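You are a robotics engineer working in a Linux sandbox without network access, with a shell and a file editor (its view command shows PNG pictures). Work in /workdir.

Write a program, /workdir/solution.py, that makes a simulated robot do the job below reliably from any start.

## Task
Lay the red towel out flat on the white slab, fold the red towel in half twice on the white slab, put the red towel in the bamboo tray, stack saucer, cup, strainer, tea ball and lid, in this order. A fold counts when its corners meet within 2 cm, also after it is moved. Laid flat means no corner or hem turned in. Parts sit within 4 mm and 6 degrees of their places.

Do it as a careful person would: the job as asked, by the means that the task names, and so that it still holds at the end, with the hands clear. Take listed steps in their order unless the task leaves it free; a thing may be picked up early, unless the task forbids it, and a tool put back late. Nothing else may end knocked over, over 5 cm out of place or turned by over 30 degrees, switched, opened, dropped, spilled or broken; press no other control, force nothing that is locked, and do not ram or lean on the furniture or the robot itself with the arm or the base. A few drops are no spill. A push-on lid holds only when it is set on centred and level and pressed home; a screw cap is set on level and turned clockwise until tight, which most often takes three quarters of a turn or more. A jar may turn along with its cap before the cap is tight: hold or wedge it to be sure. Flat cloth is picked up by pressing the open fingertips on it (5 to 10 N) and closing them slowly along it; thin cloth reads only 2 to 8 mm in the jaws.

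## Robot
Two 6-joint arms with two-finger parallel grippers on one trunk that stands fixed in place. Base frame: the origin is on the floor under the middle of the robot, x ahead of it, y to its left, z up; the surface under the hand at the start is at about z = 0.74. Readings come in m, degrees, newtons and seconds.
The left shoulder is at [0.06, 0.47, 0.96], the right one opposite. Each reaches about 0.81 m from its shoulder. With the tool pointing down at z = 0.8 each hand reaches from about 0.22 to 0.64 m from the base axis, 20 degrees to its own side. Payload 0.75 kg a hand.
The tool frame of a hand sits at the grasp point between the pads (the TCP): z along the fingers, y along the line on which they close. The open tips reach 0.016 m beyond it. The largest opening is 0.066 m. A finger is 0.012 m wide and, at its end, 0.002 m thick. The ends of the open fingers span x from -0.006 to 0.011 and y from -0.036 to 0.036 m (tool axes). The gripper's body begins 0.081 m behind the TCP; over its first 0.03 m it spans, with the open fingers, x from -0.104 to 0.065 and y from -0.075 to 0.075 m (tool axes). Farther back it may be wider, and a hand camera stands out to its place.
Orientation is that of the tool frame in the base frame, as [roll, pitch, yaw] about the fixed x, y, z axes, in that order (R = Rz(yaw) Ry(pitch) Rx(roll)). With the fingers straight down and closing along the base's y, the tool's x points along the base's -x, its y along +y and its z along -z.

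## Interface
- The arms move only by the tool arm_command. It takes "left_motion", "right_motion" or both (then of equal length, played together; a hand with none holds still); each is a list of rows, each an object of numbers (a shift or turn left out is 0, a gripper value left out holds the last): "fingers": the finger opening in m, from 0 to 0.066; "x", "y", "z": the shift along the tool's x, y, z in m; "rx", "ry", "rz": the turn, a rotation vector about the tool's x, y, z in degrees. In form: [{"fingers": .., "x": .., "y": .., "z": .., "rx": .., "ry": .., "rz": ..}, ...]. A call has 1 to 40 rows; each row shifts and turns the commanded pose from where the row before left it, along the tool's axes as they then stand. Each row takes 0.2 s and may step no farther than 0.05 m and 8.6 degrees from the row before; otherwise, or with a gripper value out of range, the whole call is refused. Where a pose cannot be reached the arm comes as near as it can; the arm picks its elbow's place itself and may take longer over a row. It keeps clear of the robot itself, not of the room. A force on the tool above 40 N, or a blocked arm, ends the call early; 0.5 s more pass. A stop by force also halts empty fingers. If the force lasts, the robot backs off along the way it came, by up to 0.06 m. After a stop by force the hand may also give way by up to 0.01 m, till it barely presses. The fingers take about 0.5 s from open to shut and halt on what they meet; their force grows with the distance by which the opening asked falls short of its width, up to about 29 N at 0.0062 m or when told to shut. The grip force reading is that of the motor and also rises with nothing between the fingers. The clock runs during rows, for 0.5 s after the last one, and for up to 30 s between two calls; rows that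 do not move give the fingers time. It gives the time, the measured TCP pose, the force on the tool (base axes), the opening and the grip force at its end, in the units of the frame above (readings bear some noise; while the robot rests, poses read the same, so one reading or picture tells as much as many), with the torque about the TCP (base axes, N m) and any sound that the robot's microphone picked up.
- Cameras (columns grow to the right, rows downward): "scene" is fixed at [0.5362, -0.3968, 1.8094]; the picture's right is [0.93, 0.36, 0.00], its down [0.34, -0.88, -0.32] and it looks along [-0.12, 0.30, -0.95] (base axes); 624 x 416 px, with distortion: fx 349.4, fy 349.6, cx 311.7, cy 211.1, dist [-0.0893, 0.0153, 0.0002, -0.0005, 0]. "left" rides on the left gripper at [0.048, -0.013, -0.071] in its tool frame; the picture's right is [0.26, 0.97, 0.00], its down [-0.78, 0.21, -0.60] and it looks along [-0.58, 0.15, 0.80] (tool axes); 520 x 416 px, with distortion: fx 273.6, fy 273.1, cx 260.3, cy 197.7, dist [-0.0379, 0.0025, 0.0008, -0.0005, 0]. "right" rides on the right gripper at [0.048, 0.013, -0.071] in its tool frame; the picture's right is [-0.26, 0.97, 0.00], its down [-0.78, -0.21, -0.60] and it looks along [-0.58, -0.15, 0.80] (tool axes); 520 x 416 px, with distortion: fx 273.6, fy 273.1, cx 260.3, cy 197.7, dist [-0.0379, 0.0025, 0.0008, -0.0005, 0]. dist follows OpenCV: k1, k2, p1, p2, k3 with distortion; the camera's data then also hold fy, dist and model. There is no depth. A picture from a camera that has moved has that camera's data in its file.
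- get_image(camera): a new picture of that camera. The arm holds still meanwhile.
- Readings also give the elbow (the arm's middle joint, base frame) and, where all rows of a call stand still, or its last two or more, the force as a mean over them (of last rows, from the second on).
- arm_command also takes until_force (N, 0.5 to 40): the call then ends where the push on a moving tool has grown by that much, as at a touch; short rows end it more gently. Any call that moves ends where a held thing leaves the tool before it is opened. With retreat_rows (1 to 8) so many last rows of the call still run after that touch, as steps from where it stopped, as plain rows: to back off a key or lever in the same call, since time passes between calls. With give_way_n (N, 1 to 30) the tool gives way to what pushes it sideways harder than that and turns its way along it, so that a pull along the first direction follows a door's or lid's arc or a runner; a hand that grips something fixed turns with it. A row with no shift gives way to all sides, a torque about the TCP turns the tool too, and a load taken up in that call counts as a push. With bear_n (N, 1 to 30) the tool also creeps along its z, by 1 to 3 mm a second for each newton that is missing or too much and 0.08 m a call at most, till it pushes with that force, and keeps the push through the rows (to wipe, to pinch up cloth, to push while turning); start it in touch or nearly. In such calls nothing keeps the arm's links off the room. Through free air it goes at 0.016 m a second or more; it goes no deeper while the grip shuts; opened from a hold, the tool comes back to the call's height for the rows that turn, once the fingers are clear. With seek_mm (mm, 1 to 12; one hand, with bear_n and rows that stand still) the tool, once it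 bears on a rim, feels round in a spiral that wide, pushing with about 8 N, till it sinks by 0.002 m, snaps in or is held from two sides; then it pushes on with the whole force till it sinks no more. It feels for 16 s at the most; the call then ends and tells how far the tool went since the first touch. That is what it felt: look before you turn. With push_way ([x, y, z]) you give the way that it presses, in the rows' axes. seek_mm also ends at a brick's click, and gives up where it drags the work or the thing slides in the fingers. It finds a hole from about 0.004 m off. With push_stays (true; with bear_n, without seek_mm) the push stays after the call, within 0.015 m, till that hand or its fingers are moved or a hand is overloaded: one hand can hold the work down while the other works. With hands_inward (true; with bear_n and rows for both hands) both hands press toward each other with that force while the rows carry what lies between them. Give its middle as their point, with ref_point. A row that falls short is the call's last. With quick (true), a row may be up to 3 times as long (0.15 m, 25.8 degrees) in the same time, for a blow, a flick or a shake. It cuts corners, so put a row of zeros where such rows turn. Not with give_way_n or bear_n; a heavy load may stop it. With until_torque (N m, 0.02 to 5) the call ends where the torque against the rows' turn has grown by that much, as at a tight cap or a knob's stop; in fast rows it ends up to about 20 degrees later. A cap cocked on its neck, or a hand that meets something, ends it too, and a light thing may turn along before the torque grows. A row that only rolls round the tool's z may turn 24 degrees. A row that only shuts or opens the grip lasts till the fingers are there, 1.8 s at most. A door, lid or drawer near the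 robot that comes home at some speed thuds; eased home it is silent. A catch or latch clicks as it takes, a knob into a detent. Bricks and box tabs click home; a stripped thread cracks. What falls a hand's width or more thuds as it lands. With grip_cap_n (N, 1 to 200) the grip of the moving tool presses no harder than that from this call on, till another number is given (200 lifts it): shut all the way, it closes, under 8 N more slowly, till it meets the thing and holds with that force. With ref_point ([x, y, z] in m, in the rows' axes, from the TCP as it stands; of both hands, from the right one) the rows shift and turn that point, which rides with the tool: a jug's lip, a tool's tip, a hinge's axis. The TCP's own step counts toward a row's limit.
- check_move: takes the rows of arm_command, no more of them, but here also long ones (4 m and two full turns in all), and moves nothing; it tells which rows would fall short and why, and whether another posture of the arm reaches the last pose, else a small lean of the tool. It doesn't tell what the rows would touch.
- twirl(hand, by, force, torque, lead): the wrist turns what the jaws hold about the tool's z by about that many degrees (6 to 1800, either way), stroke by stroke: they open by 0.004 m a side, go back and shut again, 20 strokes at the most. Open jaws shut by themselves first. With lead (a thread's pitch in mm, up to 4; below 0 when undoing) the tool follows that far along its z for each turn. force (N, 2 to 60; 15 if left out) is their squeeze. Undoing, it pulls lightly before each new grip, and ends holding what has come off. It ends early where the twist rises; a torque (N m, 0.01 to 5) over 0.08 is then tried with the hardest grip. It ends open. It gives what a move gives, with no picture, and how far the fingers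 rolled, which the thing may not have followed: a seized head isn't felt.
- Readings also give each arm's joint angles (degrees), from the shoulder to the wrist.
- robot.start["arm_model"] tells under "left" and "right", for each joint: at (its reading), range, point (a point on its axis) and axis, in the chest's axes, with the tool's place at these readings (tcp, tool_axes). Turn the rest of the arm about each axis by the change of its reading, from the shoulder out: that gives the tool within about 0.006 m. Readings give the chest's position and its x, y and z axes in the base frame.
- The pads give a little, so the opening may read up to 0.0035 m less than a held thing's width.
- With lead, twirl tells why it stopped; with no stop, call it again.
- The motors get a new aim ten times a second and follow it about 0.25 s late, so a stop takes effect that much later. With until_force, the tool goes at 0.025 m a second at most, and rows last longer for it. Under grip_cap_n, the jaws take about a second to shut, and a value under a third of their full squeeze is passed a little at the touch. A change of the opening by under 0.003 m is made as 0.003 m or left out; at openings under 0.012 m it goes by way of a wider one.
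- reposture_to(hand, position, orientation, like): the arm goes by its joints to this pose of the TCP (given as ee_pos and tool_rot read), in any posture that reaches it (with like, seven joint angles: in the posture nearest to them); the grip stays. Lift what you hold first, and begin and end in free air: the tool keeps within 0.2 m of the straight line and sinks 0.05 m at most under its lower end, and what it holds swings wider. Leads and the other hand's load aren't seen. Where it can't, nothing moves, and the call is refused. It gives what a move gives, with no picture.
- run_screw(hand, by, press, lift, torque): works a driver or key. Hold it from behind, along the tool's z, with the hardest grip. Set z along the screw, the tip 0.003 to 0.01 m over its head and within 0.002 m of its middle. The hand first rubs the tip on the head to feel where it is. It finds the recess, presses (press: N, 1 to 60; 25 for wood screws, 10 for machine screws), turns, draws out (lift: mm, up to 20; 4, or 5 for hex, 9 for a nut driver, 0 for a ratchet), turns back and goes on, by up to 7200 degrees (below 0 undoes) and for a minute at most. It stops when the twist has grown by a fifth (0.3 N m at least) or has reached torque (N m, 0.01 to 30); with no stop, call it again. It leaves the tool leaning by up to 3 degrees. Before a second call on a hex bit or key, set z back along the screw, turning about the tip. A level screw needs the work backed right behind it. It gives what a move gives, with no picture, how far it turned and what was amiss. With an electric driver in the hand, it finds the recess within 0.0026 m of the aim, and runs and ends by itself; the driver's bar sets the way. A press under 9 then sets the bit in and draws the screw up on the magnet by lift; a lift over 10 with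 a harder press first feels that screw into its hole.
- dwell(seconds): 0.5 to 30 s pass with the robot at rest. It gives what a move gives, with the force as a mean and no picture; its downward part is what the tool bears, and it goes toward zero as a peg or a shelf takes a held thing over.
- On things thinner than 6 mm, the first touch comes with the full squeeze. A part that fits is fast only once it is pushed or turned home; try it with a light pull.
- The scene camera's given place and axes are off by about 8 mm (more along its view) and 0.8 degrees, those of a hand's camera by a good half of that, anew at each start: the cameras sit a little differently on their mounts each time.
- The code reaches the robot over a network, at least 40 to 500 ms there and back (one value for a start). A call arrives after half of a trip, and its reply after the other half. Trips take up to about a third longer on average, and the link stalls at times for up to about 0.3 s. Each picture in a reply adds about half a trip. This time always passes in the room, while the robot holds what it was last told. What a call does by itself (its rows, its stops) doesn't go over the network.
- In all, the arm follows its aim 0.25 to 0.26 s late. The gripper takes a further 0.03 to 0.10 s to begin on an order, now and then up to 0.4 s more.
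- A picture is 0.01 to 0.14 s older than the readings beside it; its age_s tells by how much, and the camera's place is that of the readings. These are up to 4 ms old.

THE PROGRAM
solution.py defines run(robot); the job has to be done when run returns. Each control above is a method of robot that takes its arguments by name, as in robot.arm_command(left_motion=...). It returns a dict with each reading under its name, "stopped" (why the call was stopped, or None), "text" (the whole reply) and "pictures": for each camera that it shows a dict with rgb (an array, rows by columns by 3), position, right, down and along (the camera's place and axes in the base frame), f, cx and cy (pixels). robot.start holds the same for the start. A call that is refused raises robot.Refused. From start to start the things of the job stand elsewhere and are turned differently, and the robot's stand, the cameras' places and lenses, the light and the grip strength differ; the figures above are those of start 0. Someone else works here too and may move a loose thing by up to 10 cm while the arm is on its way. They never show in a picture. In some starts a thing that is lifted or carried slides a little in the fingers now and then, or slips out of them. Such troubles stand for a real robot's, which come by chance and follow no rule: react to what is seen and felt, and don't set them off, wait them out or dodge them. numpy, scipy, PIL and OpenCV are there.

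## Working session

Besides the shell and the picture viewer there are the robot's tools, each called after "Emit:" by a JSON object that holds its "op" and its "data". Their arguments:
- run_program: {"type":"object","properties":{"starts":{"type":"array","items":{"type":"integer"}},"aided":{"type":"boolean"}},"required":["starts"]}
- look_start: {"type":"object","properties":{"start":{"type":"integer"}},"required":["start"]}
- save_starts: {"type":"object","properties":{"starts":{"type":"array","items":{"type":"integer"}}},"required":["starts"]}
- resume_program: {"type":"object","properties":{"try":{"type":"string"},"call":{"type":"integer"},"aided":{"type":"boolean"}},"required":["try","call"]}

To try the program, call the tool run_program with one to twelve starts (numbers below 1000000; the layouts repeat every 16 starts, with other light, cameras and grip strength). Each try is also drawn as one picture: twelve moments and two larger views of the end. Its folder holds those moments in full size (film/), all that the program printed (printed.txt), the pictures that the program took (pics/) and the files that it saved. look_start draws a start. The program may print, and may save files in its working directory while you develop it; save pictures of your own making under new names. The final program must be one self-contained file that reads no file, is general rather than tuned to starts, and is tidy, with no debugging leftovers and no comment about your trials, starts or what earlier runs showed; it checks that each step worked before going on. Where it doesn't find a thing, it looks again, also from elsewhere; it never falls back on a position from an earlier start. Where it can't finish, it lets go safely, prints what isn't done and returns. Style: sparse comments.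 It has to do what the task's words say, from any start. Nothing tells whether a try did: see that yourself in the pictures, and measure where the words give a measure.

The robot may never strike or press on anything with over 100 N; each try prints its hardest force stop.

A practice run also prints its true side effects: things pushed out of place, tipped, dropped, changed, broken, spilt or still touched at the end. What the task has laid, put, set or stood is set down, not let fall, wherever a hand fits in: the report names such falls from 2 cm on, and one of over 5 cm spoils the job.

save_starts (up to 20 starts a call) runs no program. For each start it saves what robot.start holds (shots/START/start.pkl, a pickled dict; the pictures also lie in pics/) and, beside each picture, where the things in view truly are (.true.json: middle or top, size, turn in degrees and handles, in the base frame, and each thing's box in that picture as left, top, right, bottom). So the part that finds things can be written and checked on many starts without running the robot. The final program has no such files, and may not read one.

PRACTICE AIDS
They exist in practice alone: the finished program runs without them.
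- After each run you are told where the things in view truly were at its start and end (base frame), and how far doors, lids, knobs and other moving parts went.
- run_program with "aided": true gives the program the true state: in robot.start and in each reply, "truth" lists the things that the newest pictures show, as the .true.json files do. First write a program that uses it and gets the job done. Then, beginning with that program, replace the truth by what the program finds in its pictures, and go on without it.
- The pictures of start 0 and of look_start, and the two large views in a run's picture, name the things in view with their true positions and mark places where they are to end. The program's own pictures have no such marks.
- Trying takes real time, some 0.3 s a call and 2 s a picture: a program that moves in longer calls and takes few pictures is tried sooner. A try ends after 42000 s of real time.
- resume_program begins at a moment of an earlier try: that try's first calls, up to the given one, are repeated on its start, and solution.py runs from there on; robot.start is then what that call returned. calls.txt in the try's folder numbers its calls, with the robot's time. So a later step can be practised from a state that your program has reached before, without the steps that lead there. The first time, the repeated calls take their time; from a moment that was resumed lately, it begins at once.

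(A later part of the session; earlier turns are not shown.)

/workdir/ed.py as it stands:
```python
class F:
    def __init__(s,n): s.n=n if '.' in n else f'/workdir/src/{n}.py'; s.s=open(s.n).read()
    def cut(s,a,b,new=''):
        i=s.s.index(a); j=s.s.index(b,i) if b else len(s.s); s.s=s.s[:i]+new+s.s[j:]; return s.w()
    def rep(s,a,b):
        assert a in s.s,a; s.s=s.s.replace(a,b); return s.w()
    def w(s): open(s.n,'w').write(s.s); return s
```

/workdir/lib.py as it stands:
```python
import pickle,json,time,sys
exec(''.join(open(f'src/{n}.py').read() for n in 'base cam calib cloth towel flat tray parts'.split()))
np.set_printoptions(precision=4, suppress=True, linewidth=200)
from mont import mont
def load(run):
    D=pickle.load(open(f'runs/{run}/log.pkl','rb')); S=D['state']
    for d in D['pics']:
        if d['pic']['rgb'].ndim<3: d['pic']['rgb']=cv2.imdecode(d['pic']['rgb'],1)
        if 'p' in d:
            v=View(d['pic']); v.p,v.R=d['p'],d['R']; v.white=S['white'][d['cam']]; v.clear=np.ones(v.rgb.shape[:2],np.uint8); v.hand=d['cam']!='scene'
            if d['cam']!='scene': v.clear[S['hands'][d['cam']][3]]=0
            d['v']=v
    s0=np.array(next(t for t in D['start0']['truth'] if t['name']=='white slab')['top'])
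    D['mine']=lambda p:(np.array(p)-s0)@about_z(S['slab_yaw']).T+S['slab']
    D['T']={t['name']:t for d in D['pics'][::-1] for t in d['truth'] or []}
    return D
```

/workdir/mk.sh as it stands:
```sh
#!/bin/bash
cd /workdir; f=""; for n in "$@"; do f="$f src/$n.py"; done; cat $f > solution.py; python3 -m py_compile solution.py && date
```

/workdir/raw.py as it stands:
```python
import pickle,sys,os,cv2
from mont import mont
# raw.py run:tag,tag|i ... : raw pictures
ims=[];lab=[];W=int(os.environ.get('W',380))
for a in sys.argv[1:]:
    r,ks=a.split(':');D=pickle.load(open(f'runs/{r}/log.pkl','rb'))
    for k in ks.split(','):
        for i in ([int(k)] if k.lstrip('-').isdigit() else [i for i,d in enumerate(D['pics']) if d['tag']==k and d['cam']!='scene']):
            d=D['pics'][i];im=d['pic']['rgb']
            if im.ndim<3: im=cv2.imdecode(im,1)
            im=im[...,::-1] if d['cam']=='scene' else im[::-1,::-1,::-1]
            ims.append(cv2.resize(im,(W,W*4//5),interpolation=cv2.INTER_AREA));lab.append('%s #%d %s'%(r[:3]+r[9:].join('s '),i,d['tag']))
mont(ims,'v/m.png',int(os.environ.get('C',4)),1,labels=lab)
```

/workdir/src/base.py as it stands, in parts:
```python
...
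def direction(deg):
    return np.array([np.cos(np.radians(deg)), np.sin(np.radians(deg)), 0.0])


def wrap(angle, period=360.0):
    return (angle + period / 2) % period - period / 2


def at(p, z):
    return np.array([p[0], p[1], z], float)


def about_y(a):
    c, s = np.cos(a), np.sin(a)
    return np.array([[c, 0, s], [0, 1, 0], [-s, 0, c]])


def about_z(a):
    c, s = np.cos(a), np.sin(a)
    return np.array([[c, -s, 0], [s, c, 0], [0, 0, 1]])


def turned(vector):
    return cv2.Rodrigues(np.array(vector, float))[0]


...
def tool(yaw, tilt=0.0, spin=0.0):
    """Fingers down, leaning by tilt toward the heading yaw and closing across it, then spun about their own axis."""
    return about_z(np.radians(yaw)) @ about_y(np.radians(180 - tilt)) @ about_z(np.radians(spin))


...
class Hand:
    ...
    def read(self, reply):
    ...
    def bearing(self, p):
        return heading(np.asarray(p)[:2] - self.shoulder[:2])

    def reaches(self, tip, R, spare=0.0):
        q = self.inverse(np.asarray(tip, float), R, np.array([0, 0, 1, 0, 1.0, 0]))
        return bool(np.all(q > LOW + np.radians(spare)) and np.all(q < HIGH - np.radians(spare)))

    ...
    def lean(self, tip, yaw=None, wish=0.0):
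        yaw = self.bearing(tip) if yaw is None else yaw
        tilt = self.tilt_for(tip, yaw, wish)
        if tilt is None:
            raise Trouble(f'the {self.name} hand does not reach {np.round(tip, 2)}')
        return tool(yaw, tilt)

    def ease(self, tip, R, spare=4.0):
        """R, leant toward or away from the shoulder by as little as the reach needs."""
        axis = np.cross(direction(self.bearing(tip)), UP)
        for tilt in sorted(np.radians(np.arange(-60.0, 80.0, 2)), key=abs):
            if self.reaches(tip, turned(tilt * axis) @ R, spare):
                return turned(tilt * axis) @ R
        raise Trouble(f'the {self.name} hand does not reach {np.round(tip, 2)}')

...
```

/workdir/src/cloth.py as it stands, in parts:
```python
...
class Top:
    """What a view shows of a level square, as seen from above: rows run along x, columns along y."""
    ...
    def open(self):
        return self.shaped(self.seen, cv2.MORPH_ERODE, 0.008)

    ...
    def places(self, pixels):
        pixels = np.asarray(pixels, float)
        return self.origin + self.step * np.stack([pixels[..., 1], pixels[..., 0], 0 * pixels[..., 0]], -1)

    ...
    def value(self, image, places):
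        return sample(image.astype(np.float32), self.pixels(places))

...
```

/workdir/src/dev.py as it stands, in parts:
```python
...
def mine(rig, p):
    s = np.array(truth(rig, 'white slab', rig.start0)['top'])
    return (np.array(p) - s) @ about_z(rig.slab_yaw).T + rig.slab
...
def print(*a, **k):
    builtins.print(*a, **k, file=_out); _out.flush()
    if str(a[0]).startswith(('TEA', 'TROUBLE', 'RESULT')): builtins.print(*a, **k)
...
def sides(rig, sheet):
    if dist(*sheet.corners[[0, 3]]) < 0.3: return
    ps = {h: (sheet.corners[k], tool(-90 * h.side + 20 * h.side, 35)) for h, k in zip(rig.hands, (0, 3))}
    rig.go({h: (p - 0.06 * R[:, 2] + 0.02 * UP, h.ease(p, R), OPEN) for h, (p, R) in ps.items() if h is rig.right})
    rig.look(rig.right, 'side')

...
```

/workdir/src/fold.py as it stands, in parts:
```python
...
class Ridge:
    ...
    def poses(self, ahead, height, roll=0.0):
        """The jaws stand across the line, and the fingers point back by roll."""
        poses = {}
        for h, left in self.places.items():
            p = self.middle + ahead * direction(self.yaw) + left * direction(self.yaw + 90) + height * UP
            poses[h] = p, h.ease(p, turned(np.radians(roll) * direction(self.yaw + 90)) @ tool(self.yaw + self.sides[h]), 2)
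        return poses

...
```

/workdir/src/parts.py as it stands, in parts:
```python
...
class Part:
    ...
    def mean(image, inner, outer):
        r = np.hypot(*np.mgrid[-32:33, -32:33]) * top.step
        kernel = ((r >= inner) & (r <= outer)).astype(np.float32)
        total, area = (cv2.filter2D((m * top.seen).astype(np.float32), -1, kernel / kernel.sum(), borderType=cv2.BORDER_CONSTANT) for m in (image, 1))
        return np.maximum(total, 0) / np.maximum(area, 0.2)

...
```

```bash
cd /workdir && cat > t1.py <<'E'
exec(open('lib.py').read())
D=load('137_start2')
d=D['pics'][1]; im=d['pic']['rgb'][::-1,::-1,::-1]
a=cv2.resize(im[220:416,140:480],None,fx=4,fy=4,interpolation=cv2.INTER_CUBIC)
cv2.imwrite('v/m.png',a)
for i in (0,2):
    d=D['pics'][i];t=next(t for t in d['truth'] if t['name']=='red towel');c=D['mine'](t['own_corners'])
    top=Top(d['v'],at(c.mean(0)-[0.06,0,0],D['state']['table']+0.003),0.22,0.0005)
    ys=np.arange(-0.21,0.21,0.0005); P=c.mean(0)+ys[:,None,None]*np.array([0,1,0])+np.arange(-0.11,-0.02,0.001)[:,None]*np.array([1,0,0])
    r=top.value(top.red,P).mean(1)
    from scipy.signal import find_peaks
    print(i,(ys[find_peaks(-r,prominence=0.04)[0]]*1000).round(1), (c[:,1]-c[:,1].mean())*1000)
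E
python3 t1.py
```

```text
0 [-169.  -125.   -81.5  -37.5    6.    49.5   93.   136.   178.5] [-197.2535  192.7478  197.7563 -193.2506]
2 [-150.  -106.5  -63.5  -19.5    3.    31.5   74.5  116.5  159. ] [-180.2571  175.75    179.7585 -175.2514]
```

View /workdir/v/m.png

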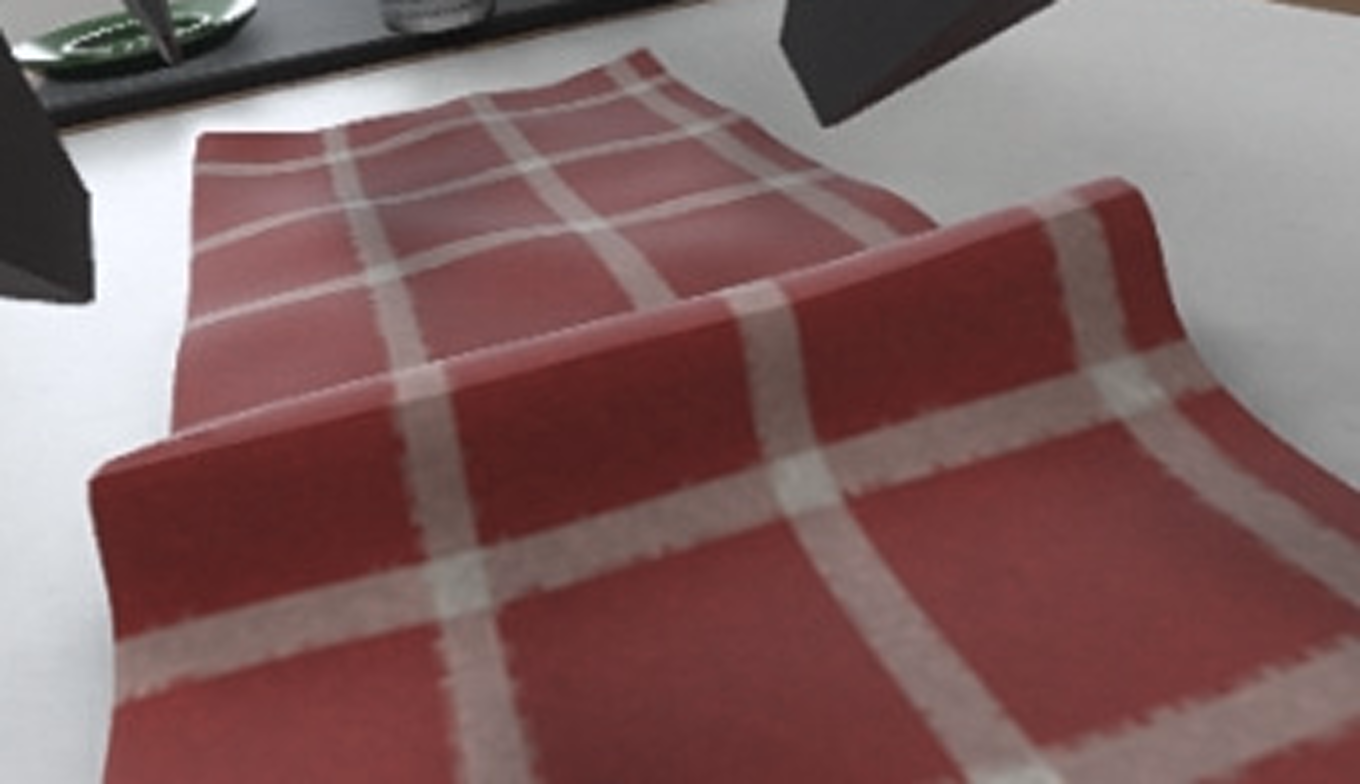

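```bash
cd /workdir; cat > variant.txt <<'E'
dict(all=1,gap=0.066,N=3,hang=0.155)
dict(all=1,a=0.09,b=0.036,gap=0.066,N=3,hang=0.155)
dict(all=1,b=0.022,gap=0.066,N=2,hang=0.155)
E
```

```text
(no output)
```

Emit:
{"op": "resume_program", "data": {"try": "137_start2", "call": 149, "aided": true}}

```text
start 2: the program ran to its end; ended at 300 s after 29 calls; force stops 0; side effects: towel tray was pushed out of place; picture: runs/138_start2/film.png
truly, at the start (base frame, m): red towel middle [0.595, 0.174, 0.762], its own corners [[0.614, 0.284, 0.742], [0.545, 0.157, 0.741], [0.584, 0.044, 0.741], [0.68, 0.236, 0.741]], 23% lying open; white slab top [0.448, 0.03, 0.74], turned -90.0 degrees; towel tray top [0.466, -0.365, 0.746], turned -78.0 degrees; green saucer middle [0.314, 0.348, 0.757], turned -168.0 degrees; green tea cup middle [0.676, 0.348, 0.773], turned 108.0 degrees; tea strainer middle [0.435, 0.305, 0.771], turned 163.0 degrees; pressed tea ball middle [0.535, 0.327, 0.762], turned -91.0 degrees; green cup lid middle [0.483, 0.446, 0.766], turned 3.0 degrees; tea board middle [0.423, 0.375, 0.747], turned -90.0 degrees; bamboo tray middle [0.466, -0.365, 0.751], turned -78.0 degrees
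truly, at the end (base frame, m): red towel middle [0.354, -0.092, 0.744], its own corners [[0.402, -0.007, 0.741], [0.382, 0.031, 0.751], [0.381, 0.032, 0.746], [0.393, -0.002, 0.741]], 28% lying open; white slab top [0.448, 0.03, 0.74], turned -90.0 degrees; towel tray top [0.459, -0.511, 0.746], turned -163.0 degrees; green saucer middle [0.314, 0.348, 0.757], turned -168.0 degrees; green tea cup middle [0.676, 0.348, 0.773], turned 108.0 degrees; tea strainer middle [0.435, 0.305, 0.771], turned 163.0 degrees; pressed tea ball middle [0.535, 0.327, 0.762], turned -91.0 degrees; green cup lid middle [0.483, 0.446, 0.766], turned 3.0 degrees; bamboo tray middle [0.459, -0.511, 0.751], turned -163.0 degrees; tea board middle [0.423, 0.375, 0.747], turned -90.0 degrees
```

Emit:
{"op": "resume_program", "data": {"try": "137_start2", "call": 149, "aided": true}}

```text
start 2: the program ran to its end; ended at 301 s after 30 calls; force stops 0; side effects: towel tray was pushed out of place; picture: runs/139_start2/film.png
truly, at the start (base frame, m): red towel middle [0.595, 0.174, 0.762], its own corners [[0.614, 0.284, 0.742], [0.545, 0.157, 0.741], [0.584, 0.044, 0.741], [0.68, 0.236, 0.741]], 23% lying open; white slab top [0.448, 0.03, 0.74], turned -90.0 degrees; towel tray top [0.466, -0.365, 0.746], turned -78.0 degrees; green saucer middle [0.314, 0.348, 0.757], turned -168.0 degrees; green tea cup middle [0.676, 0.348, 0.773], turned 108.0 degrees; tea strainer middle [0.435, 0.305, 0.771], turned 163.0 degrees; pressed tea ball middle [0.535, 0.327, 0.762], turned -91.0 degrees; green cup lid middle [0.483, 0.446, 0.766], turned 3.0 degrees; tea board middle [0.423, 0.375, 0.747], turned -90.0 degrees; bamboo tray middle [0.466, -0.365, 0.751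], turned -78.0 degrees
truly, at the end (base frame, m): red towel middle [0.35, -0.094, 0.744], its own corners [[0.398, -0.005, 0.741], [0.371, 0.025, 0.749], [0.366, 0.034, 0.748], [0.389, -0.002, 0.741]], 29% lying open; white slab top [0.448, 0.03, 0.74], turned -90.0 degrees; towel tray top [0.459, -0.511, 0.746], turned -163.0 degrees; green saucer middle [0.314, 0.348, 0.757], turned -168.0 degrees; green tea cup middle [0.676, 0.348, 0.773], turned 108.0 degrees; tea strainer middle [0.435, 0.305, 0.771], turned 163.0 degrees; pressed tea ball middle [0.535, 0.327, 0.762], turned -91.0 degrees; green cup lid middle [0.483, 0.446, 0.766], turned 3.0 degrees; bamboo tray middle [0.459, -0.511, 0.751], turned -163.0 degrees; tea board middle [0.423, 0.375, 0.747], turned -90.0 degrees
```

Emit:
{"op": "resume_program", "data": {"try": "137_start2", "call": 149, "aided": true}}

```text
start 2: the program ran to its end; ended at 300 s after 29 calls; force stops 0; side effects: towel tray was pushed out of place; picture: runs/140_start2/film.png
truly, at the start (base frame, m): red towel middle [0.595, 0.174, 0.762], its own corners [[0.614, 0.284, 0.742], [0.545, 0.157, 0.741], [0.584, 0.044, 0.741], [0.68, 0.236, 0.741]], 23% lying open; white slab top [0.448, 0.03, 0.74], turned -90.0 degrees; towel tray top [0.466, -0.365, 0.746], turned -78.0 degrees; green saucer middle [0.314, 0.348, 0.757], turned -168.0 degrees; green tea cup middle [0.676, 0.348, 0.773], turned 108.0 degrees; tea strainer middle [0.435, 0.305, 0.771], turned 163.0 degrees; pressed tea ball middle [0.535, 0.327, 0.762], turned -91.0 degrees; green cup lid middle [0.483, 0.446, 0.766], turned 3.0 degrees; tea board middle [0.423, 0.375, 0.747], turned -90.0 degrees; bamboo tray middle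 [0.466, -0.365, 0.751], turned -78.0 degrees
truly, at the end (base frame, m): red towel middle [0.354, -0.108, 0.744], its own corners [[0.396, -0.02, 0.741], [0.379, 0.011, 0.749], [0.378, 0.021, 0.747], [0.385, -0.014, 0.741]], 29% lying open; white slab top [0.448, 0.03, 0.74], turned -90.0 degrees; towel tray top [0.459, -0.511, 0.746], turned -163.0 degrees; green saucer middle [0.314, 0.348, 0.757], turned -168.0 degrees; green tea cup middle [0.676, 0.348, 0.773], turned 108.0 degrees; tea strainer middle [0.435, 0.305, 0.771], turned 163.0 degrees; pressed tea ball middle [0.535, 0.327, 0.762], turned -91.0 degrees; green cup lid middle [0.483, 0.446, 0.766], turned 3.0 degrees; bamboo tray middle [0.459, -0.511, 0.751], turned -163.0 degrees; tea board middle [0.423, 0.375, 0.747], turned -90.0 degrees
```

```bash
cd /workdir; for r in 138 139 140; do grep -v "sheet\|\[job\|\[second\|\[folded\|tray" runs/${r}_start2/mine.txt | cut -c1-220; done; W=300 C=5 python3 raw.py "138_start2:arch,half shut,freed" "139_start2:arch,half shut,freed" "140_start2:arch,half shut,freed"
```

```text
VARIANT dict(all=1,gap=0.066,N=3,hang=0.155)
pins [array([5.7, 3.6, 5.7]), array([ 4.8, -3.9,  6. ])]
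arched t=268 pairs 356 356 cross 5 6 all 360 [[182, 65, 6], [-174, 62, 11], [-178, 59, 7], [178, 63, 4]]
   down right [0.8 0.4 4.8] tilt 6
pinched t=281 pairs 325 327 cross 4 7 all 330 [[149, 64, 6], [-176, 60, 11], [-181, 58, 6], [146, 63, 4]] hands [-480, -148, 286] [-4, 2, 7] 0.0661 0.0055
hang t=290 pairs 32 31 cross 4 16 all 32 [[-159, 52, 33], [-183, 45, 12], [-170, 44, 4], [-159, 48, 33]] hands [-663, 73, 286] [-150, 1, 190] 0.0661 0.0035
touch t=291 pairs 45 37 cross 11 5 all 45 [[-155, 74, 1], [-198, 65, 11], [-199, 64, 6], [-163, 65, 1]] hands [-663, 73, 286] [-59, 4, 76] 0.0661 0.0035
freed t=296 pairs 44 36 cross 10 5 all 45 [[-137, 69, 1], [-179, 59, 11], [-180, 59, 6], [-144, 61, 1]] hands [-663, 73, 286] [33, -2, 77] 0.0661 0.0661
CHECK False [[6, 10, 8, 8], [25, 22, 24, 22]]
FOLD t=300 pairs 44 36 cross 10 5 all 45 [[72, 62, 1], [63, 104, 11], [62, 105, 6], [65, 69, 1]]
FAILED Slip() ['second_fold 1478', 'folded 1441'] 299.7
VARIANT dict(all=1,a=0.09,b=0.036,gap=0.066,N=3,hang=0.155)
pins [array([8.5, 4.1, 5.8]), array([ 8.4, -6.6,  5.5])]
arched t=269 pairs 345 346 cross 5 7 all 350 [[177, 65, 6], [-168, 62, 11], [-173, 59, 7], [173, 64, 4]]
   down right [2.5 1.1 5.2] tilt 6
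pinched t=281 pairs 310 321 cross 5 15 all 325 [[150, 64, 6], [-160, 55, 7], [-175, 54, 8], [146, 63, 4]] hands [-481, -150, 286] [-2, 3, 6] 0.0661 0.0035
hang t=290 pairs 35 33 cross 6 19 all 35 [[-154, 52, 34], [-176, 31, 16], [-162, 36, 5], [-154, 45, 35]] hands [-663, 74, 286] [-150, 0, 191] 0.0661 0.0035
touch t=292 pairs 44 47 cross 9 11 all 55 [[-146, 68, 1], [-186, 53, 9], [-197, 51, 8], [-151, 60, 1]] hands [-663, 74, 286] [-59, 4, 79] 0.0661 0.0035
freed t=297 pairs 41 43 cross 9 10 all 51 [[-140, 65, 1], [-176, 47, 9], [-186, 45, 8], [-145, 57, 1]] hands [-663, 74, 286] [32, -4, 76] 0.0661 0.0661
CHECK False [[8, 13, 7, 7], [26, 24, 22, 20]]
FOLD t=300 pairs 41 43 cross 9 10 all 51 [[76, 61, 1], [60, 98, 9], [58, 108, 8], [68, 66, 1]]
FAILED Slip() ['second_fold 1478', 'folded 1441'] 300.4
VARIANT dict(all=1,b=0.022,gap=0.066,N=2,hang=0.155)
pins [array([6.7, 4.2, 5.7]), array([ 5.2, -4.5,  5.9])]
arched t=268 pairs 350 350 cross 5 7 all 355 [[180, 63, 6], [-170, 60, 11], [-175, 58, 7], [175, 62, 4]]
   down right [0.4 1.2 5.5] tilt 6
pinched t=280 pairs 317 322 cross 4 9 all 325 [[149, 63, 6], [-168, 59, 9], [-176, 56, 6], [146, 63, 4]] hands [-479, -149, 287] [-3, 3, 9] 0.0661 0.0032
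hang t=289 pairs 30 32 cross 4 21 all 32 [[-159, 49, 33], [-176, 28, 21], [-171, 40, 5], [-160, 45, 35]] hands [-662, 74, 287] [-151, 0, 191] 0.0661 0.0032
touch t=291 pairs 36 36 cross 13 10 all 45 [[-160, 65, 1], [-194, 57, 9], [-204, 59, 7], [-169, 55, 1]] hands [-662, 74, 287] [-58, 5, 75] 0.0661 0.0032
freed t=296 pairs 36 36 cross 13 10 all 45 [[-126, 60, 1], [-160, 51, 9], [-170, 53, 7], [-135, 50, 1]] hands [-662, 74, 287] [37, -1, 75] 0.0661 0.0661
CHECK False [[6, 6, 7, 6], [28, 25, 22, 21]]
FOLD t=300 pairs 36 36 cross 13 10 all 45 [[70, 63, 1], [64, 97, 9], [66, 107, 7], [61, 72, 1]]
FAILED Slip() ['second_fold 1478', 'folded 1441'] 299.5
```

View /workdir/v/m.png

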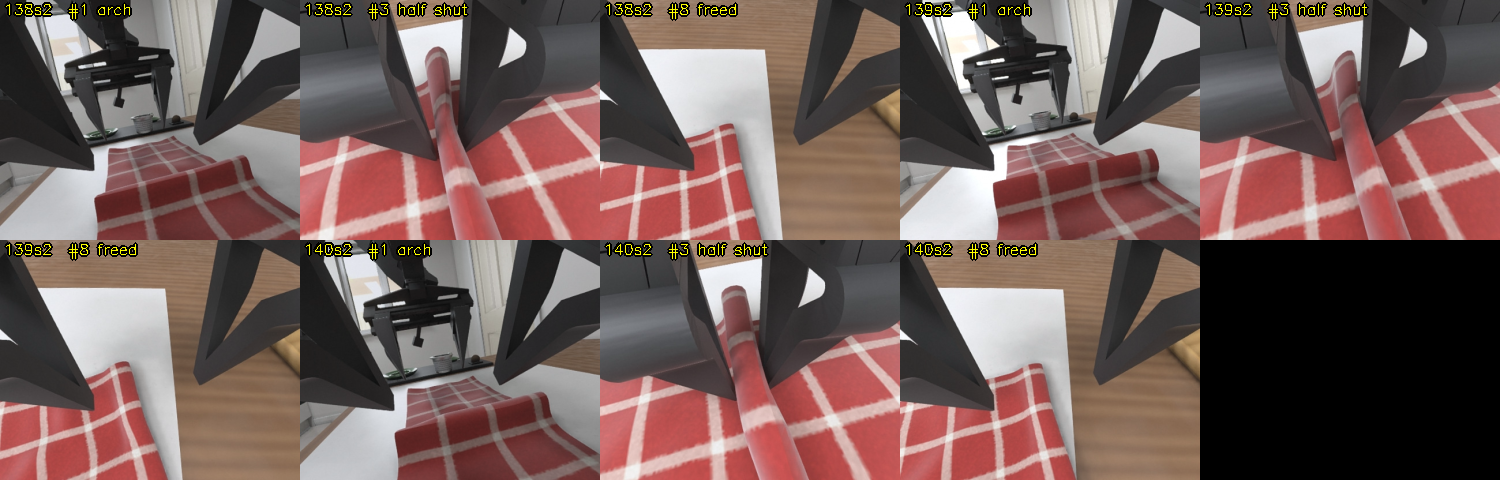

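```bash
cd /workdir; python3 - <<'E'
from ed import F
f=F('fold')
f.rep("""            poses[h] = p, h.ease(p, turned(np.radians(roll) * direction(self.yaw + 90)) @ tool(self.yaw + self.sides[h]), 2)
""","""            tools = [turned(np.radians(roll) * direction(self.yaw + 90)) @ tool(self.yaw + self.sides[h], tilt) for tilt in range(0, 30, 2)]
            poses[h] = p, h.ease(p, next((R for R in tools if h.reaches(p, R, 2)), tools[0]), 2)
""")
f.rep("gap=0.048, N=2.0, hang=0.163","gap=0.066, N=2.5, hang=0.155")
E
python3 dry.py | grep -v second_fold; ./mk.sh base cam calib cloth dev towel flat tray fold main e60; cat > variant.txt <<'E'
dict(all=1)
dict(all=1,a=0.09,b=0.036)
dict(all=1,b=0.022,N=2)
E
```

```text
== 0.448 -0.02 0.24
== 0.448 0.03 0.145
== 0.448 0.08 0.2
== 0.498 -0.07 0.23
== 0.498 0.08 0.24
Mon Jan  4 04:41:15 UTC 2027
```

Emit:
{"op": "resume_program", "data": {"try": "140_start2", "call": 149, "aided": true}}

```text
start 2: the program ran to its end; ended at 301 s after 29 calls; force stops 0; side effects: towel tray was pushed out of place; picture: runs/141_start2/film.png
truly, at the start (base frame, m): red towel middle [0.595, 0.174, 0.762], its own corners [[0.614, 0.284, 0.742], [0.545, 0.157, 0.741], [0.584, 0.044, 0.741], [0.68, 0.236, 0.741]], 23% lying open; white slab top [0.448, 0.03, 0.74], turned -90.0 degrees; towel tray top [0.466, -0.365, 0.746], turned -78.0 degrees; green saucer middle [0.314, 0.348, 0.757], turned -168.0 degrees; green tea cup middle [0.676, 0.348, 0.773], turned 108.0 degrees; tea strainer middle [0.435, 0.305, 0.771], turned 163.0 degrees; pressed tea ball middle [0.535, 0.327, 0.762], turned -91.0 degrees; green cup lid middle [0.483, 0.446, 0.766], turned 3.0 degrees; tea board middle [0.423, 0.375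, 0.747], turned -90.0 degrees; bamboo tray middle [0.466, -0.365, 0.751], turned -78.0 degrees
truly, at the end (base frame, m): red towel middle [0.34, -0.076, 0.751], its own corners [[0.384, 0.0, 0.741], [0.403, 0.018, 0.745], [0.276, 0.047, 0.751], [0.331, -0.016, 0.747]], 29% lying open; white slab top [0.448, 0.03, 0.74], turned -90.0 degrees; towel tray top [0.459, -0.511, 0.746], turned -163.0 degrees; green saucer middle [0.314, 0.348, 0.757], turned -168.0 degrees; green tea cup middle [0.676, 0.348, 0.773], turned 108.0 degrees; tea strainer middle [0.435, 0.305, 0.771], turned 163.0 degrees; pressed tea ball middle [0.535, 0.327, 0.762], turned -91.0 degrees; green cup lid middle [0.483, 0.446, 0.766], turned 3.0 degrees; bamboo tray middle [0.459, -0.511, 0.751], turned -163.0 degrees; tea board middle [0.423, 0.375, 0.747], turned -90.0 degrees
```

Emit:
{"op": "resume_program", "data": {"try": "140_start2", "call": 149, "aided": true}}

```text
start 2: the program ran to its end; ended at 302 s after 31 calls; force stops 0; side effects: towel tray was pushed out of place; picture: runs/142_start2/film.png
truly, at the start (base frame, m): red towel middle [0.595, 0.174, 0.762], its own corners [[0.614, 0.284, 0.742], [0.545, 0.157, 0.741], [0.584, 0.044, 0.741], [0.68, 0.236, 0.741]], 23% lying open; white slab top [0.448, 0.03, 0.74], turned -90.0 degrees; towel tray top [0.466, -0.365, 0.746], turned -78.0 degrees; green saucer middle [0.314, 0.348, 0.757], turned -168.0 degrees; green tea cup middle [0.676, 0.348, 0.773], turned 108.0 degrees; tea strainer middle [0.435, 0.305, 0.771], turned 163.0 degrees; pressed tea ball middle [0.535, 0.327, 0.762], turned -91.0 degrees; green cup lid middle [0.483, 0.446, 0.766], turned 3.0 degrees; tea board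 middle [0.423, 0.375, 0.747], turned -90.0 degrees; bamboo tray middle [0.466, -0.365, 0.751], turned -78.0 degrees
truly, at the end (base frame, m): red towel middle [0.352, -0.108, 0.745], its own corners [[0.391, -0.001, 0.741], [0.366, -0.008, 0.755], [0.355, 0.002, 0.756], [0.383, 0.0, 0.742]], 26% lying open; white slab top [0.448, 0.03, 0.74], turned -90.0 degrees; towel tray top [0.459, -0.511, 0.746], turned -163.0 degrees; green saucer middle [0.314, 0.348, 0.757], turned -168.0 degrees; green tea cup middle [0.676, 0.348, 0.773], turned 108.0 degrees; tea strainer middle [0.435, 0.305, 0.771], turned 163.0 degrees; pressed tea ball middle [0.535, 0.327, 0.762], turned -91.0 degrees; green cup lid middle [0.483, 0.446, 0.766], turned 3.0 degrees; bamboo tray middle [0.459, -0.511, 0.751], turned -163.0 degrees; tea board middle [0.423, 0.375, 0.747], turned -90.0 degrees
```

Emit:
{"op": "resume_program", "data": {"try": "140_start2", "call": 149, "aided": true}}

```text
start 2: the program ran to its end; ended at 331 s after 55 calls; force stops 0; side effects: towel tray was pushed out of place; picture: runs/143_start2/film.png
truly, at the start (base frame, m): red towel middle [0.595, 0.174, 0.762], its own corners [[0.614, 0.284, 0.742], [0.545, 0.157, 0.741], [0.584, 0.044, 0.741], [0.68, 0.236, 0.741]], 23% lying open; white slab top [0.448, 0.03, 0.74], turned -90.0 degrees; towel tray top [0.466, -0.365, 0.746], turned -78.0 degrees; green saucer middle [0.314, 0.348, 0.757], turned -168.0 degrees; green tea cup middle [0.676, 0.348, 0.773], turned 108.0 degrees; tea strainer middle [0.435, 0.305, 0.771], turned 163.0 degrees; pressed tea ball middle [0.535, 0.327, 0.762], turned -91.0 degrees; green cup lid middle [0.483, 0.446, 0.766], turned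 3.0 degrees; tea board middle [0.423, 0.375, 0.747], turned -90.0 degrees; bamboo tray middle [0.466, -0.365, 0.751], turned -78.0 degrees
truly, at the end (base frame, m): red towel middle [0.464, -0.503, 0.751], its own corners [[0.492, -0.383, 0.747], [0.498, -0.411, 0.759], [0.495, -0.403, 0.756], [0.489, -0.385, 0.749]], 26% lying open; white slab top [0.448, 0.03, 0.74], turned -90.0 degrees; towel tray top [0.459, -0.511, 0.746], turned -163.0 degrees; green saucer middle [0.314, 0.348, 0.757], turned -168.0 degrees; green tea cup middle [0.676, 0.348, 0.773], turned 108.0 degrees; tea strainer middle [0.435, 0.305, 0.771], turned 163.0 degrees; pressed tea ball middle [0.535, 0.327, 0.762], turned -91.0 degrees; green cup lid middle [0.483, 0.446, 0.766], turned 3.0 degrees; bamboo tray middle [0.459, -0.511, 0.751], turned -163.0 degrees; tea board middle [0.423, 0.375, 0.747], turned -90.0 degrees
```

```bash
cd /workdir; for r in 141 142 143; do grep -v "sheet\|\[job\|\[second\|\[folded\|tray\|^touch\|^freed\|^before\|^half\|^shut\|^rim" runs/${r}_start2/mine.txt | cut -c1-220; done; W=300 C=5 python3 raw.py "141_start2:half shut,freed" "142_start2:half shut,freed" "143_start2:half shut,freed"
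```

```text
VARIANT dict(all=1)
pins [array([5.7, 3.6, 5.7]), array([ 4.8, -3.9,  6. ])]
arched t=268 pairs 356 356 cross 5 6 all 360 [[182, 65, 6], [-174, 62, 11], [-178, 59, 7], [178, 63, 4]]
   down right [2.  1.7 6. ] tilt 10
pinched t=282 pairs 321 327 cross 5 11 all 331 [[154, 61, 6], [-167, 60, 9], [-177, 56, 6], [150, 60, 4]] hands [-480, -148, 286] [-4, 3, 8] 0.0661 0.0084
hang t=291 pairs 27 67 cross 42 79 all 79 [[-161, 33, 19], [-182, 50, 16], [-214, -21, 7], [-149, -4, 1]] hands [-663, 73, 286] [-151, -2, 185] 0.0661 0.0084
CHECK False [[-60, 27, 6, -23], [-2, 16, 59, 30]]
FOLD t=301 pairs 26 84 cross 56 130 all 130 [[62, 60, 1], [86, 70, 5], [-22, 143, 11], [6, 64, 7]]
FAILED Slip() ['second_fold 1479', 'folded 1442'] 301.1
VARIANT dict(all=1,a=0.09,b=0.036)
pins [array([8.7, 4.1, 5.9]), array([ 8.5, -6.2,  5.5])]
arched t=269 pairs 346 347 cross 5 7 all 351 [[177, 65, 6], [-169, 61, 10], [-174, 58, 7], [173, 64, 4]]
   down right [ 1.2 -0.4  2.2] tilt 10
pinched t=283 pairs 294 306 cross 3 15 all 309 [[155, 54, 6], [-138, 35, 6], [-153, 34, 8], [152, 54, 5]] hands [-478, -153, 288] [0, 1, 3] 0.0661 0.0052
hang t=292 pairs 40 26 cross 4 20 all 40 [[-158, 41, 31], [-182, 15, 48], [-168, 18, 34], [-159, 42, 35]] hands [-661, 73, 288] [-150, 1, 192] 0.0661 0.0049
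CHECK False [[23, 18, 6, 8], [-1, 4, -7, -8]]
FOLD t=302 pairs 29 31 cross 8 15 all 39 [[81, 79, 1], [55, 82, 15], [49, 96, 16], [74, 83, 2]]
FAILED Slip() ['second_fold 1479', 'folded 1442'] 302.0
VARIANT dict(all=1,b=0.022,N=2)
pins [array([6.4, 4.6, 5.8]), array([ 6.9, -5.9,  5.8])]
arched t=268 pairs 349 349 cross 5 7 all 354 [[179, 65, 6], [-170, 60, 11], [-175, 57, 7], [174, 64, 4]]
   down right [ 1.7 -1.   2.7] tilt 10
pinched t=283 pairs 291 297 cross 4 9 all 300 [[151, 60, 6], [-140, 46, 8], [-149, 47, 7], [148, 60, 4]] hands [-478, -149, 288] [-3, 3, 6] 0.0661 0.0032
hang t=292 pairs 44 20 cross 6 22 all 44 [[-141, 43, 31], [-178, 26, 47], [-162, 37, 36], [-142, 38, 35]] hands [-662, 75, 288] [-150, 0, 192] 0.0661 0.0032
CHECK False [[6, 5, 3, 8], [0, -1, -2, -6]]
FOLD t=302 pairs 16 11 cross 9 12 all 18 [[71, 89, 1], [66, 79, 12], [66, 91, 12], [63, 94, 2]]
down t=325 pairs 31 20 cross 4 9 all 31 [[-113, 64, 7], [-85, 61, 19], [-93, 61, 16], [-112, 61, 9]] hands [-1022, 122, 290] [65, 2, 14] 0.0661 0.0032
CHECK True [[9, 7, 9, 10], [6, 6, 6, 4]]
FOLD t=331 pairs 31 20 cross 4 9 all 31 [[-106, 69, 7], [-77, 65, 19], [-86, 65, 16], [-105, 65, 9]]
FAILED Slip() ['stow 1502', 'folded 1442'] 331.2
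```

```bash
cd /workdir && grep "^touch\|^freed\|^before\|^half\|^shut\|^rim" runs/143_start2/mine.txt runs/129_start1/mine.txt | cut -c6-220; W=380 C=4 python3 raw.py "143_start2:before,half shut,shut,rim,down" "129_start1:before,half shut,shut,rim,down"
```

```text
143_start2/mine.txt:touch t=293 pairs 15 10 cross 9 11 all 17 [[-162, 58, 1], [-153, 52, 12], [-164, 52, 12], [-166, 50, 2]] hands [-662, 75, 288] [-60, 4, 78] 0.0661 0.0032
143_start2/mine.txt:freed t=298 pairs 16 11 cross 9 12 all 18 [[-147, 52, 1], [-136, 48, 12], [-148, 47, 12], [-150, 43, 2]] hands [-662, 75, 288] [35, -3, 76] 0.0661 0.0661
143_start2/mine.txt:before t=311 pairs 16 11 cross 9 12 all 18 [[-147, 52, 1], [-136, 48, 12], [-148, 47, 12], [-150, 43, 2]] hands [-661, 75, 290] [37, 1, 25] 0.0661 0.0661
143_start2/mine.txt:half shut t=314 pairs 15 10 cross 9 12 all 17 [[-164, 50, 1], [-155, 46, 12], [-166, 45, 11], [-168, 42, 2]] hands [-661, 75, 290] [4, 4, 9] 0.0661 0.0099
143_start2/mine.txt:shut t=316 pairs 15 10 cross 9 11 all 17 [[-165, 49, 1], [-156, 46, 12], [-166, 45, 11], [-168, 41, 2]] hands [-661, 75, 290] [2, 4, 8] 0.0661 0.0029
143_start2/mine.txt:rim t=323 pairs 26 18 cross 8 10 all 28 [[-212, 65, 1], [-190, 59, 12], [-200, 59, 8], [-216, 58, 1]] hands [-1022, 122, 290] [-43, 1, 50] 0.0661 0.0032
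129_start1/mine.txt:touch t=332 pairs 32 7 cross 1 29 all 33 [[53, 82, 9], [84, 84, 2], [57, 76, 7], [52, 81, 8]] hands [-454, 87, 292] [152, 5, 86] 0.0659 0.0032
129_start1/mine.txt:freed t=338 pairs 24 6 cross 2 22 all 25 [[-141, 66, 13], [-121, 71, 1], [-138, 61, 10], [-142, 65, 12]] hands [-699, 87, 292] [35, -2, 78] 0.0659 0.0659
129_start1/mine.txt:before t=351 pairs 24 6 cross 2 22 all 25 [[-141, 66, 13], [-121, 71, 1], [-138, 61, 10], [-142, 65, 12]] hands [-700, 90, 291] [38, 0, 24] 0.0659 0.0659
129_start1/mine.txt:half shut t=354 pairs 25 7 cross 2 22 all 25 [[-155, 66, 12], [-134, 72, 1], [-151, 61, 8], [-156, 66, 11]] hands [-700, 90, 291] [7, 1, 6] 0.0659 0.012
129_start1/mine.txt:shut t=355 pairs 24 7 cross 2 21 all 25 [[-156, 66, 11], [-135, 71, 1], [-152, 61, 8], [-157, 66, 10]] hands [-700, 90, 291] [2, 5, 10] 0.0659 0.0038
129_start1/mine.txt:rim t=361 pairs 11 4 cross 2 10 all 11 [[-189, 64, 7], [-180, 64, 1], [-187, 59, 5], [-189, 63, 5]] hands [-1021, 137, 291] [-42, 1, 51] 0.0659 0.0032
```

View /workdir/v/m.png

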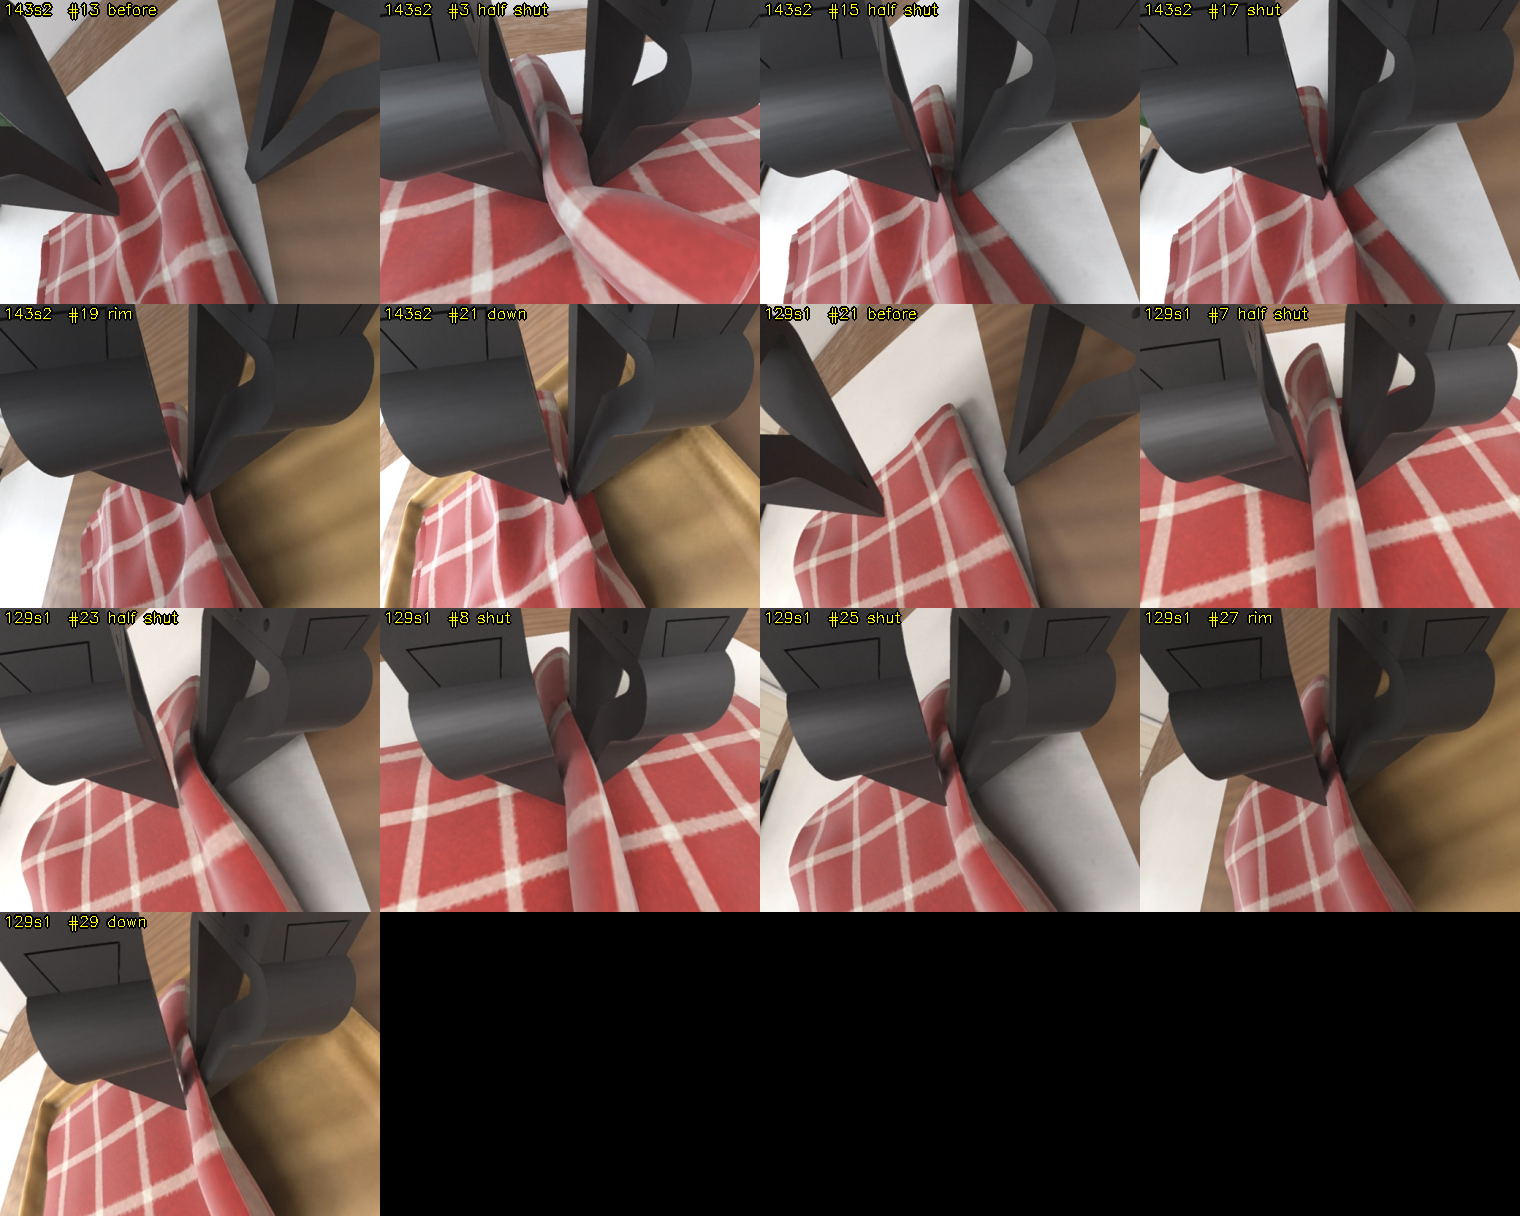

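```bash
cd /workdir; cat > f1.py <<'E'
import glob,sys,re,numpy as np
for pat in sys.argv[1:]:
  for f in sorted(glob.glob(f'runs/{pat}_start*/mine.txt')):
    cur=None
    for l in open(f):
        m=re.match(r'(flat|pinched|hang|touch|FOLD) t=(\d+).*?(\[\[.*?\]\])(?: hands (\[.*?\]) (\[.*?\]) (\S+) (\S+))?',l)
        if not m: continue
        c=np.array(eval(m[3]))
        if m[1]=='flat': cur={}; near=list(np.argsort(-c[:,0])[:2])
        if cur is None: continue
        cur[m[1]]=(c,np.mean([eval(m[4]),eval(m[5])],0) if m[4] else 0,m[6],m[7])
        if m[1]=='FOLD' and 'hang' in cur:
            for k in near:
                o=3-k; H=cur['hang']
                print(f[5:-9],m[2],'flat',cur['flat'][0][k],'z far',cur['flat'][0][o][2],'| hang',(H[0][k]-H[1])[[0,2]].astype(int),(H[0][o]-H[1])[[0,2]].astype(int),'dy',abs(H[0][o][1])-abs(H[0][k][1]),'| touch',cur['touch'][0][k]-cur['touch'][0][o] if 'touch' in cur else '','| end %.0f'%np.linalg.norm(c[k]-c[o]),H[2],H[3])
            cur=None
E
python3 f1.py 134 135 136
```

```text
134_start4 247 flat [142 192   1] z far 5 | hang [   4 -121] [  -6 -122] dy -6 | touch [ 2  8 -6] | end 9 0.0019 0.0023
134_start4 247 flat [ 141 -192    1] z far 3 | hang [  -4 -138] [-23 -99] dy 7 | touch [-30  14   4] | end 37 0.0019 0.0023
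135_start2 271 flat [ 138 -194    1] z far 5 | hang [  -8 -117] [ -17 -113] dy -1 | touch [ 2 -3 -3] | end 5 0.0023 0.0023
135_start2 271 flat [136 195   1] z far 5 | hang [  -6 -119] [ -26 -119] dy 2 | touch [13 -3 -1] | end 5 0.0023 0.0023
136_start0 471 flat [ 135 -200    3] z far 3 | hang [  4 -99] [  -5 -118] dy -12 | touch [ 19 -11  -2] | end 21 0.0025 0.0021
136_start0 471 flat [131 184  18] z far 6 | hang [  25 -105] [   0 -117] dy 12 | touch [ 61 -18   9] | end 54 0.0025 0.0021
136_start1 414 flat [135 197   4] z far 1 | hang [  10 -123] [  -5 -125] dy -3 | touch [23  3  2] | end 5 0.0021 0.0021
136_start1 414 flat [ 129 -196   10] z far 1 | hang [  18 -106] [  -9 -114] dy 2 | touch [ 5 -2  0] | end 3 0.0021 0.0021
136_start11 370 flat [ 134 -179   22] z far 4 | hang [  40 -102] [  6 -80] dy 26 | touch [26 24 -4] | end 33 0.0024 0.0028
136_start11 370 flat [130 198   1] z far 1 | hang [   5 -122] [   0 -121] dy -15 | touch [ 6 12 -1] | end 12 0.0024 0.0028
136_start2 252 flat [139 192   1] z far 1 | hang [  -7 -116] [ -14 -120] dy 9 | touch [17 -2  1] | end 5 0.0023 0.0023
136_start2 252 flat [ 129 -189    1] z far 5 | hang [   3 -121] [ -24 -118] dy -4 | touch [11 -5 -3] | end 7 0.0023 0.0023
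136_start6 367 flat [137 196   5] z far 1 | hang [  16 -125] [   5 -124] dy -3 | touch [20  5  0] | end 7 0.0029 0.0021
136_start6 367 flat [ 133 -193   19] z far 1 | hang [  20 -114] [ -13 -116] dy 9 | touch [27 22  0] | end 27 0.0029 0.0021
136_start8 505 flat [136 187  12] z far 2 | hang [  21 -123] [  13 -123] dy 2 | touch [ 4 -3 -1] | end 4 0.0022 0.0022
136_start8 505 flat [ 134 -188   13] z far 1 | hang [  28 -101] [   2 -113] dy 1 | touch [21 14  0] | end 23 0.0022 0.0022
```

```bash
cd /workdir && python3 - <<'E'
from ed import F
f=F('fold')
f.rep("""        self.sides = {h: min((90, -90), key=lambda a: abs(wrap(yaw + a - h.bearing(middle)))) for h in places}
""","""        self.tools = {}
        for h, left in places.items():
            side = min((90, -90), key=lambda a: abs(wrap(yaw + a - h.bearing(middle))))
            self.tools[h] = about_z(-np.radians(yaw)) @ h.lean(self.middle + left * direction(yaw + 90), yaw + side)
""")
f.cut("            tools = [turned(","        return poses","""            poses[h] = p, h.ease(p, about_z(np.radians(self.yaw)) @ about_y(np.radians(roll)) @ self.tools[h], 2)
""")
E
python3 dry.py | grep -v second_fold; ./mk.sh base cam calib cloth dev towel flat tray fold main e60; cat > variant.txt <<'E'
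dict(all=1,b=0.04,gap=0.056,N=2.5,hang=0.168,off=-0.008)
dict(all=1,b=0.014,N=2,off=-0.008)
dict(all=1,b=0.046,gap=0.062,N=2.5,hang=0.168,off=-0.017)
dict(all=1,b=0.014,N=2,off=0.005)
E
cat > f2.sh <<'E'
for r in "$@"; do grep -v "sheet\|\[job\|\[second\|\[folded\|tray\|^touch\|^freed\|^before\|^half\|^shut\|^rim\|^down\|FAILED" runs/${r}_start*/mine.txt | sed 's/hands \[[^]]*\]//' | cut -c1-200; done
E
```

```text
== 0.448 -0.02 0.24
== 0.448 0.03 0.145
== 0.448 0.08 0.2
== 0.498 -0.07 0.23
== 0.498 0.08 0.24
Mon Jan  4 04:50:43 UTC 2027
```

Emit:
{"op": "resume_program", "data": {"try": "143_start2", "call": 149, "aided": true}}

```text
start 2: the program ran to its end; ended at 301 s after 30 calls; force stops 0; side effects: towel tray was pushed out of place; picture: runs/144_start2/film.png
truly, at the start (base frame, m): red towel middle [0.595, 0.174, 0.762], its own corners [[0.614, 0.284, 0.742], [0.545, 0.157, 0.741], [0.584, 0.044, 0.741], [0.68, 0.236, 0.741]], 23% lying open; white slab top [0.448, 0.03, 0.74], turned -90.0 degrees; towel tray top [0.466, -0.365, 0.746], turned -78.0 degrees; green saucer middle [0.314, 0.348, 0.757], turned -168.0 degrees; green tea cup middle [0.676, 0.348, 0.773], turned 108.0 degrees; tea strainer middle [0.435, 0.305, 0.771], turned 163.0 degrees; pressed tea ball middle [0.535, 0.327, 0.762], turned -91.0 degrees; green cup lid middle [0.483, 0.446, 0.766], turned 3.0 degrees; tea board middle [0.423, 0.375, 0.747], turned -90.0 degrees; bamboo tray middle [0.466, -0.365, 0.751], turned -78.0 degrees
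truly, at the end (base frame, m): red towel middle [0.354, -0.086, 0.745], its own corners [[0.399, 0.011, 0.741], [0.393, 0.016, 0.751], [0.365, 0.042, 0.746], [0.39, 0.014, 0.741]], 28% lying open; white slab top [0.448, 0.03, 0.74], turned -90.0 degrees; towel tray top [0.459, -0.511, 0.746], turned -163.0 degrees; green saucer middle [0.314, 0.348, 0.757], turned -168.0 degrees; green tea cup middle [0.676, 0.348, 0.773], turned 108.0 degrees; tea strainer middle [0.435, 0.305, 0.771], turned 163.0 degrees; pressed tea ball middle [0.535, 0.327, 0.762], turned -91.0 degrees; green cup lid middle [0.483, 0.446, 0.766], turned 3.0 degrees; bamboo tray middle [0.459, -0.511, 0.751], turned -163.0 degrees; tea board middle [0.423, 0.375, 0.747], turned -90.0 degrees
```

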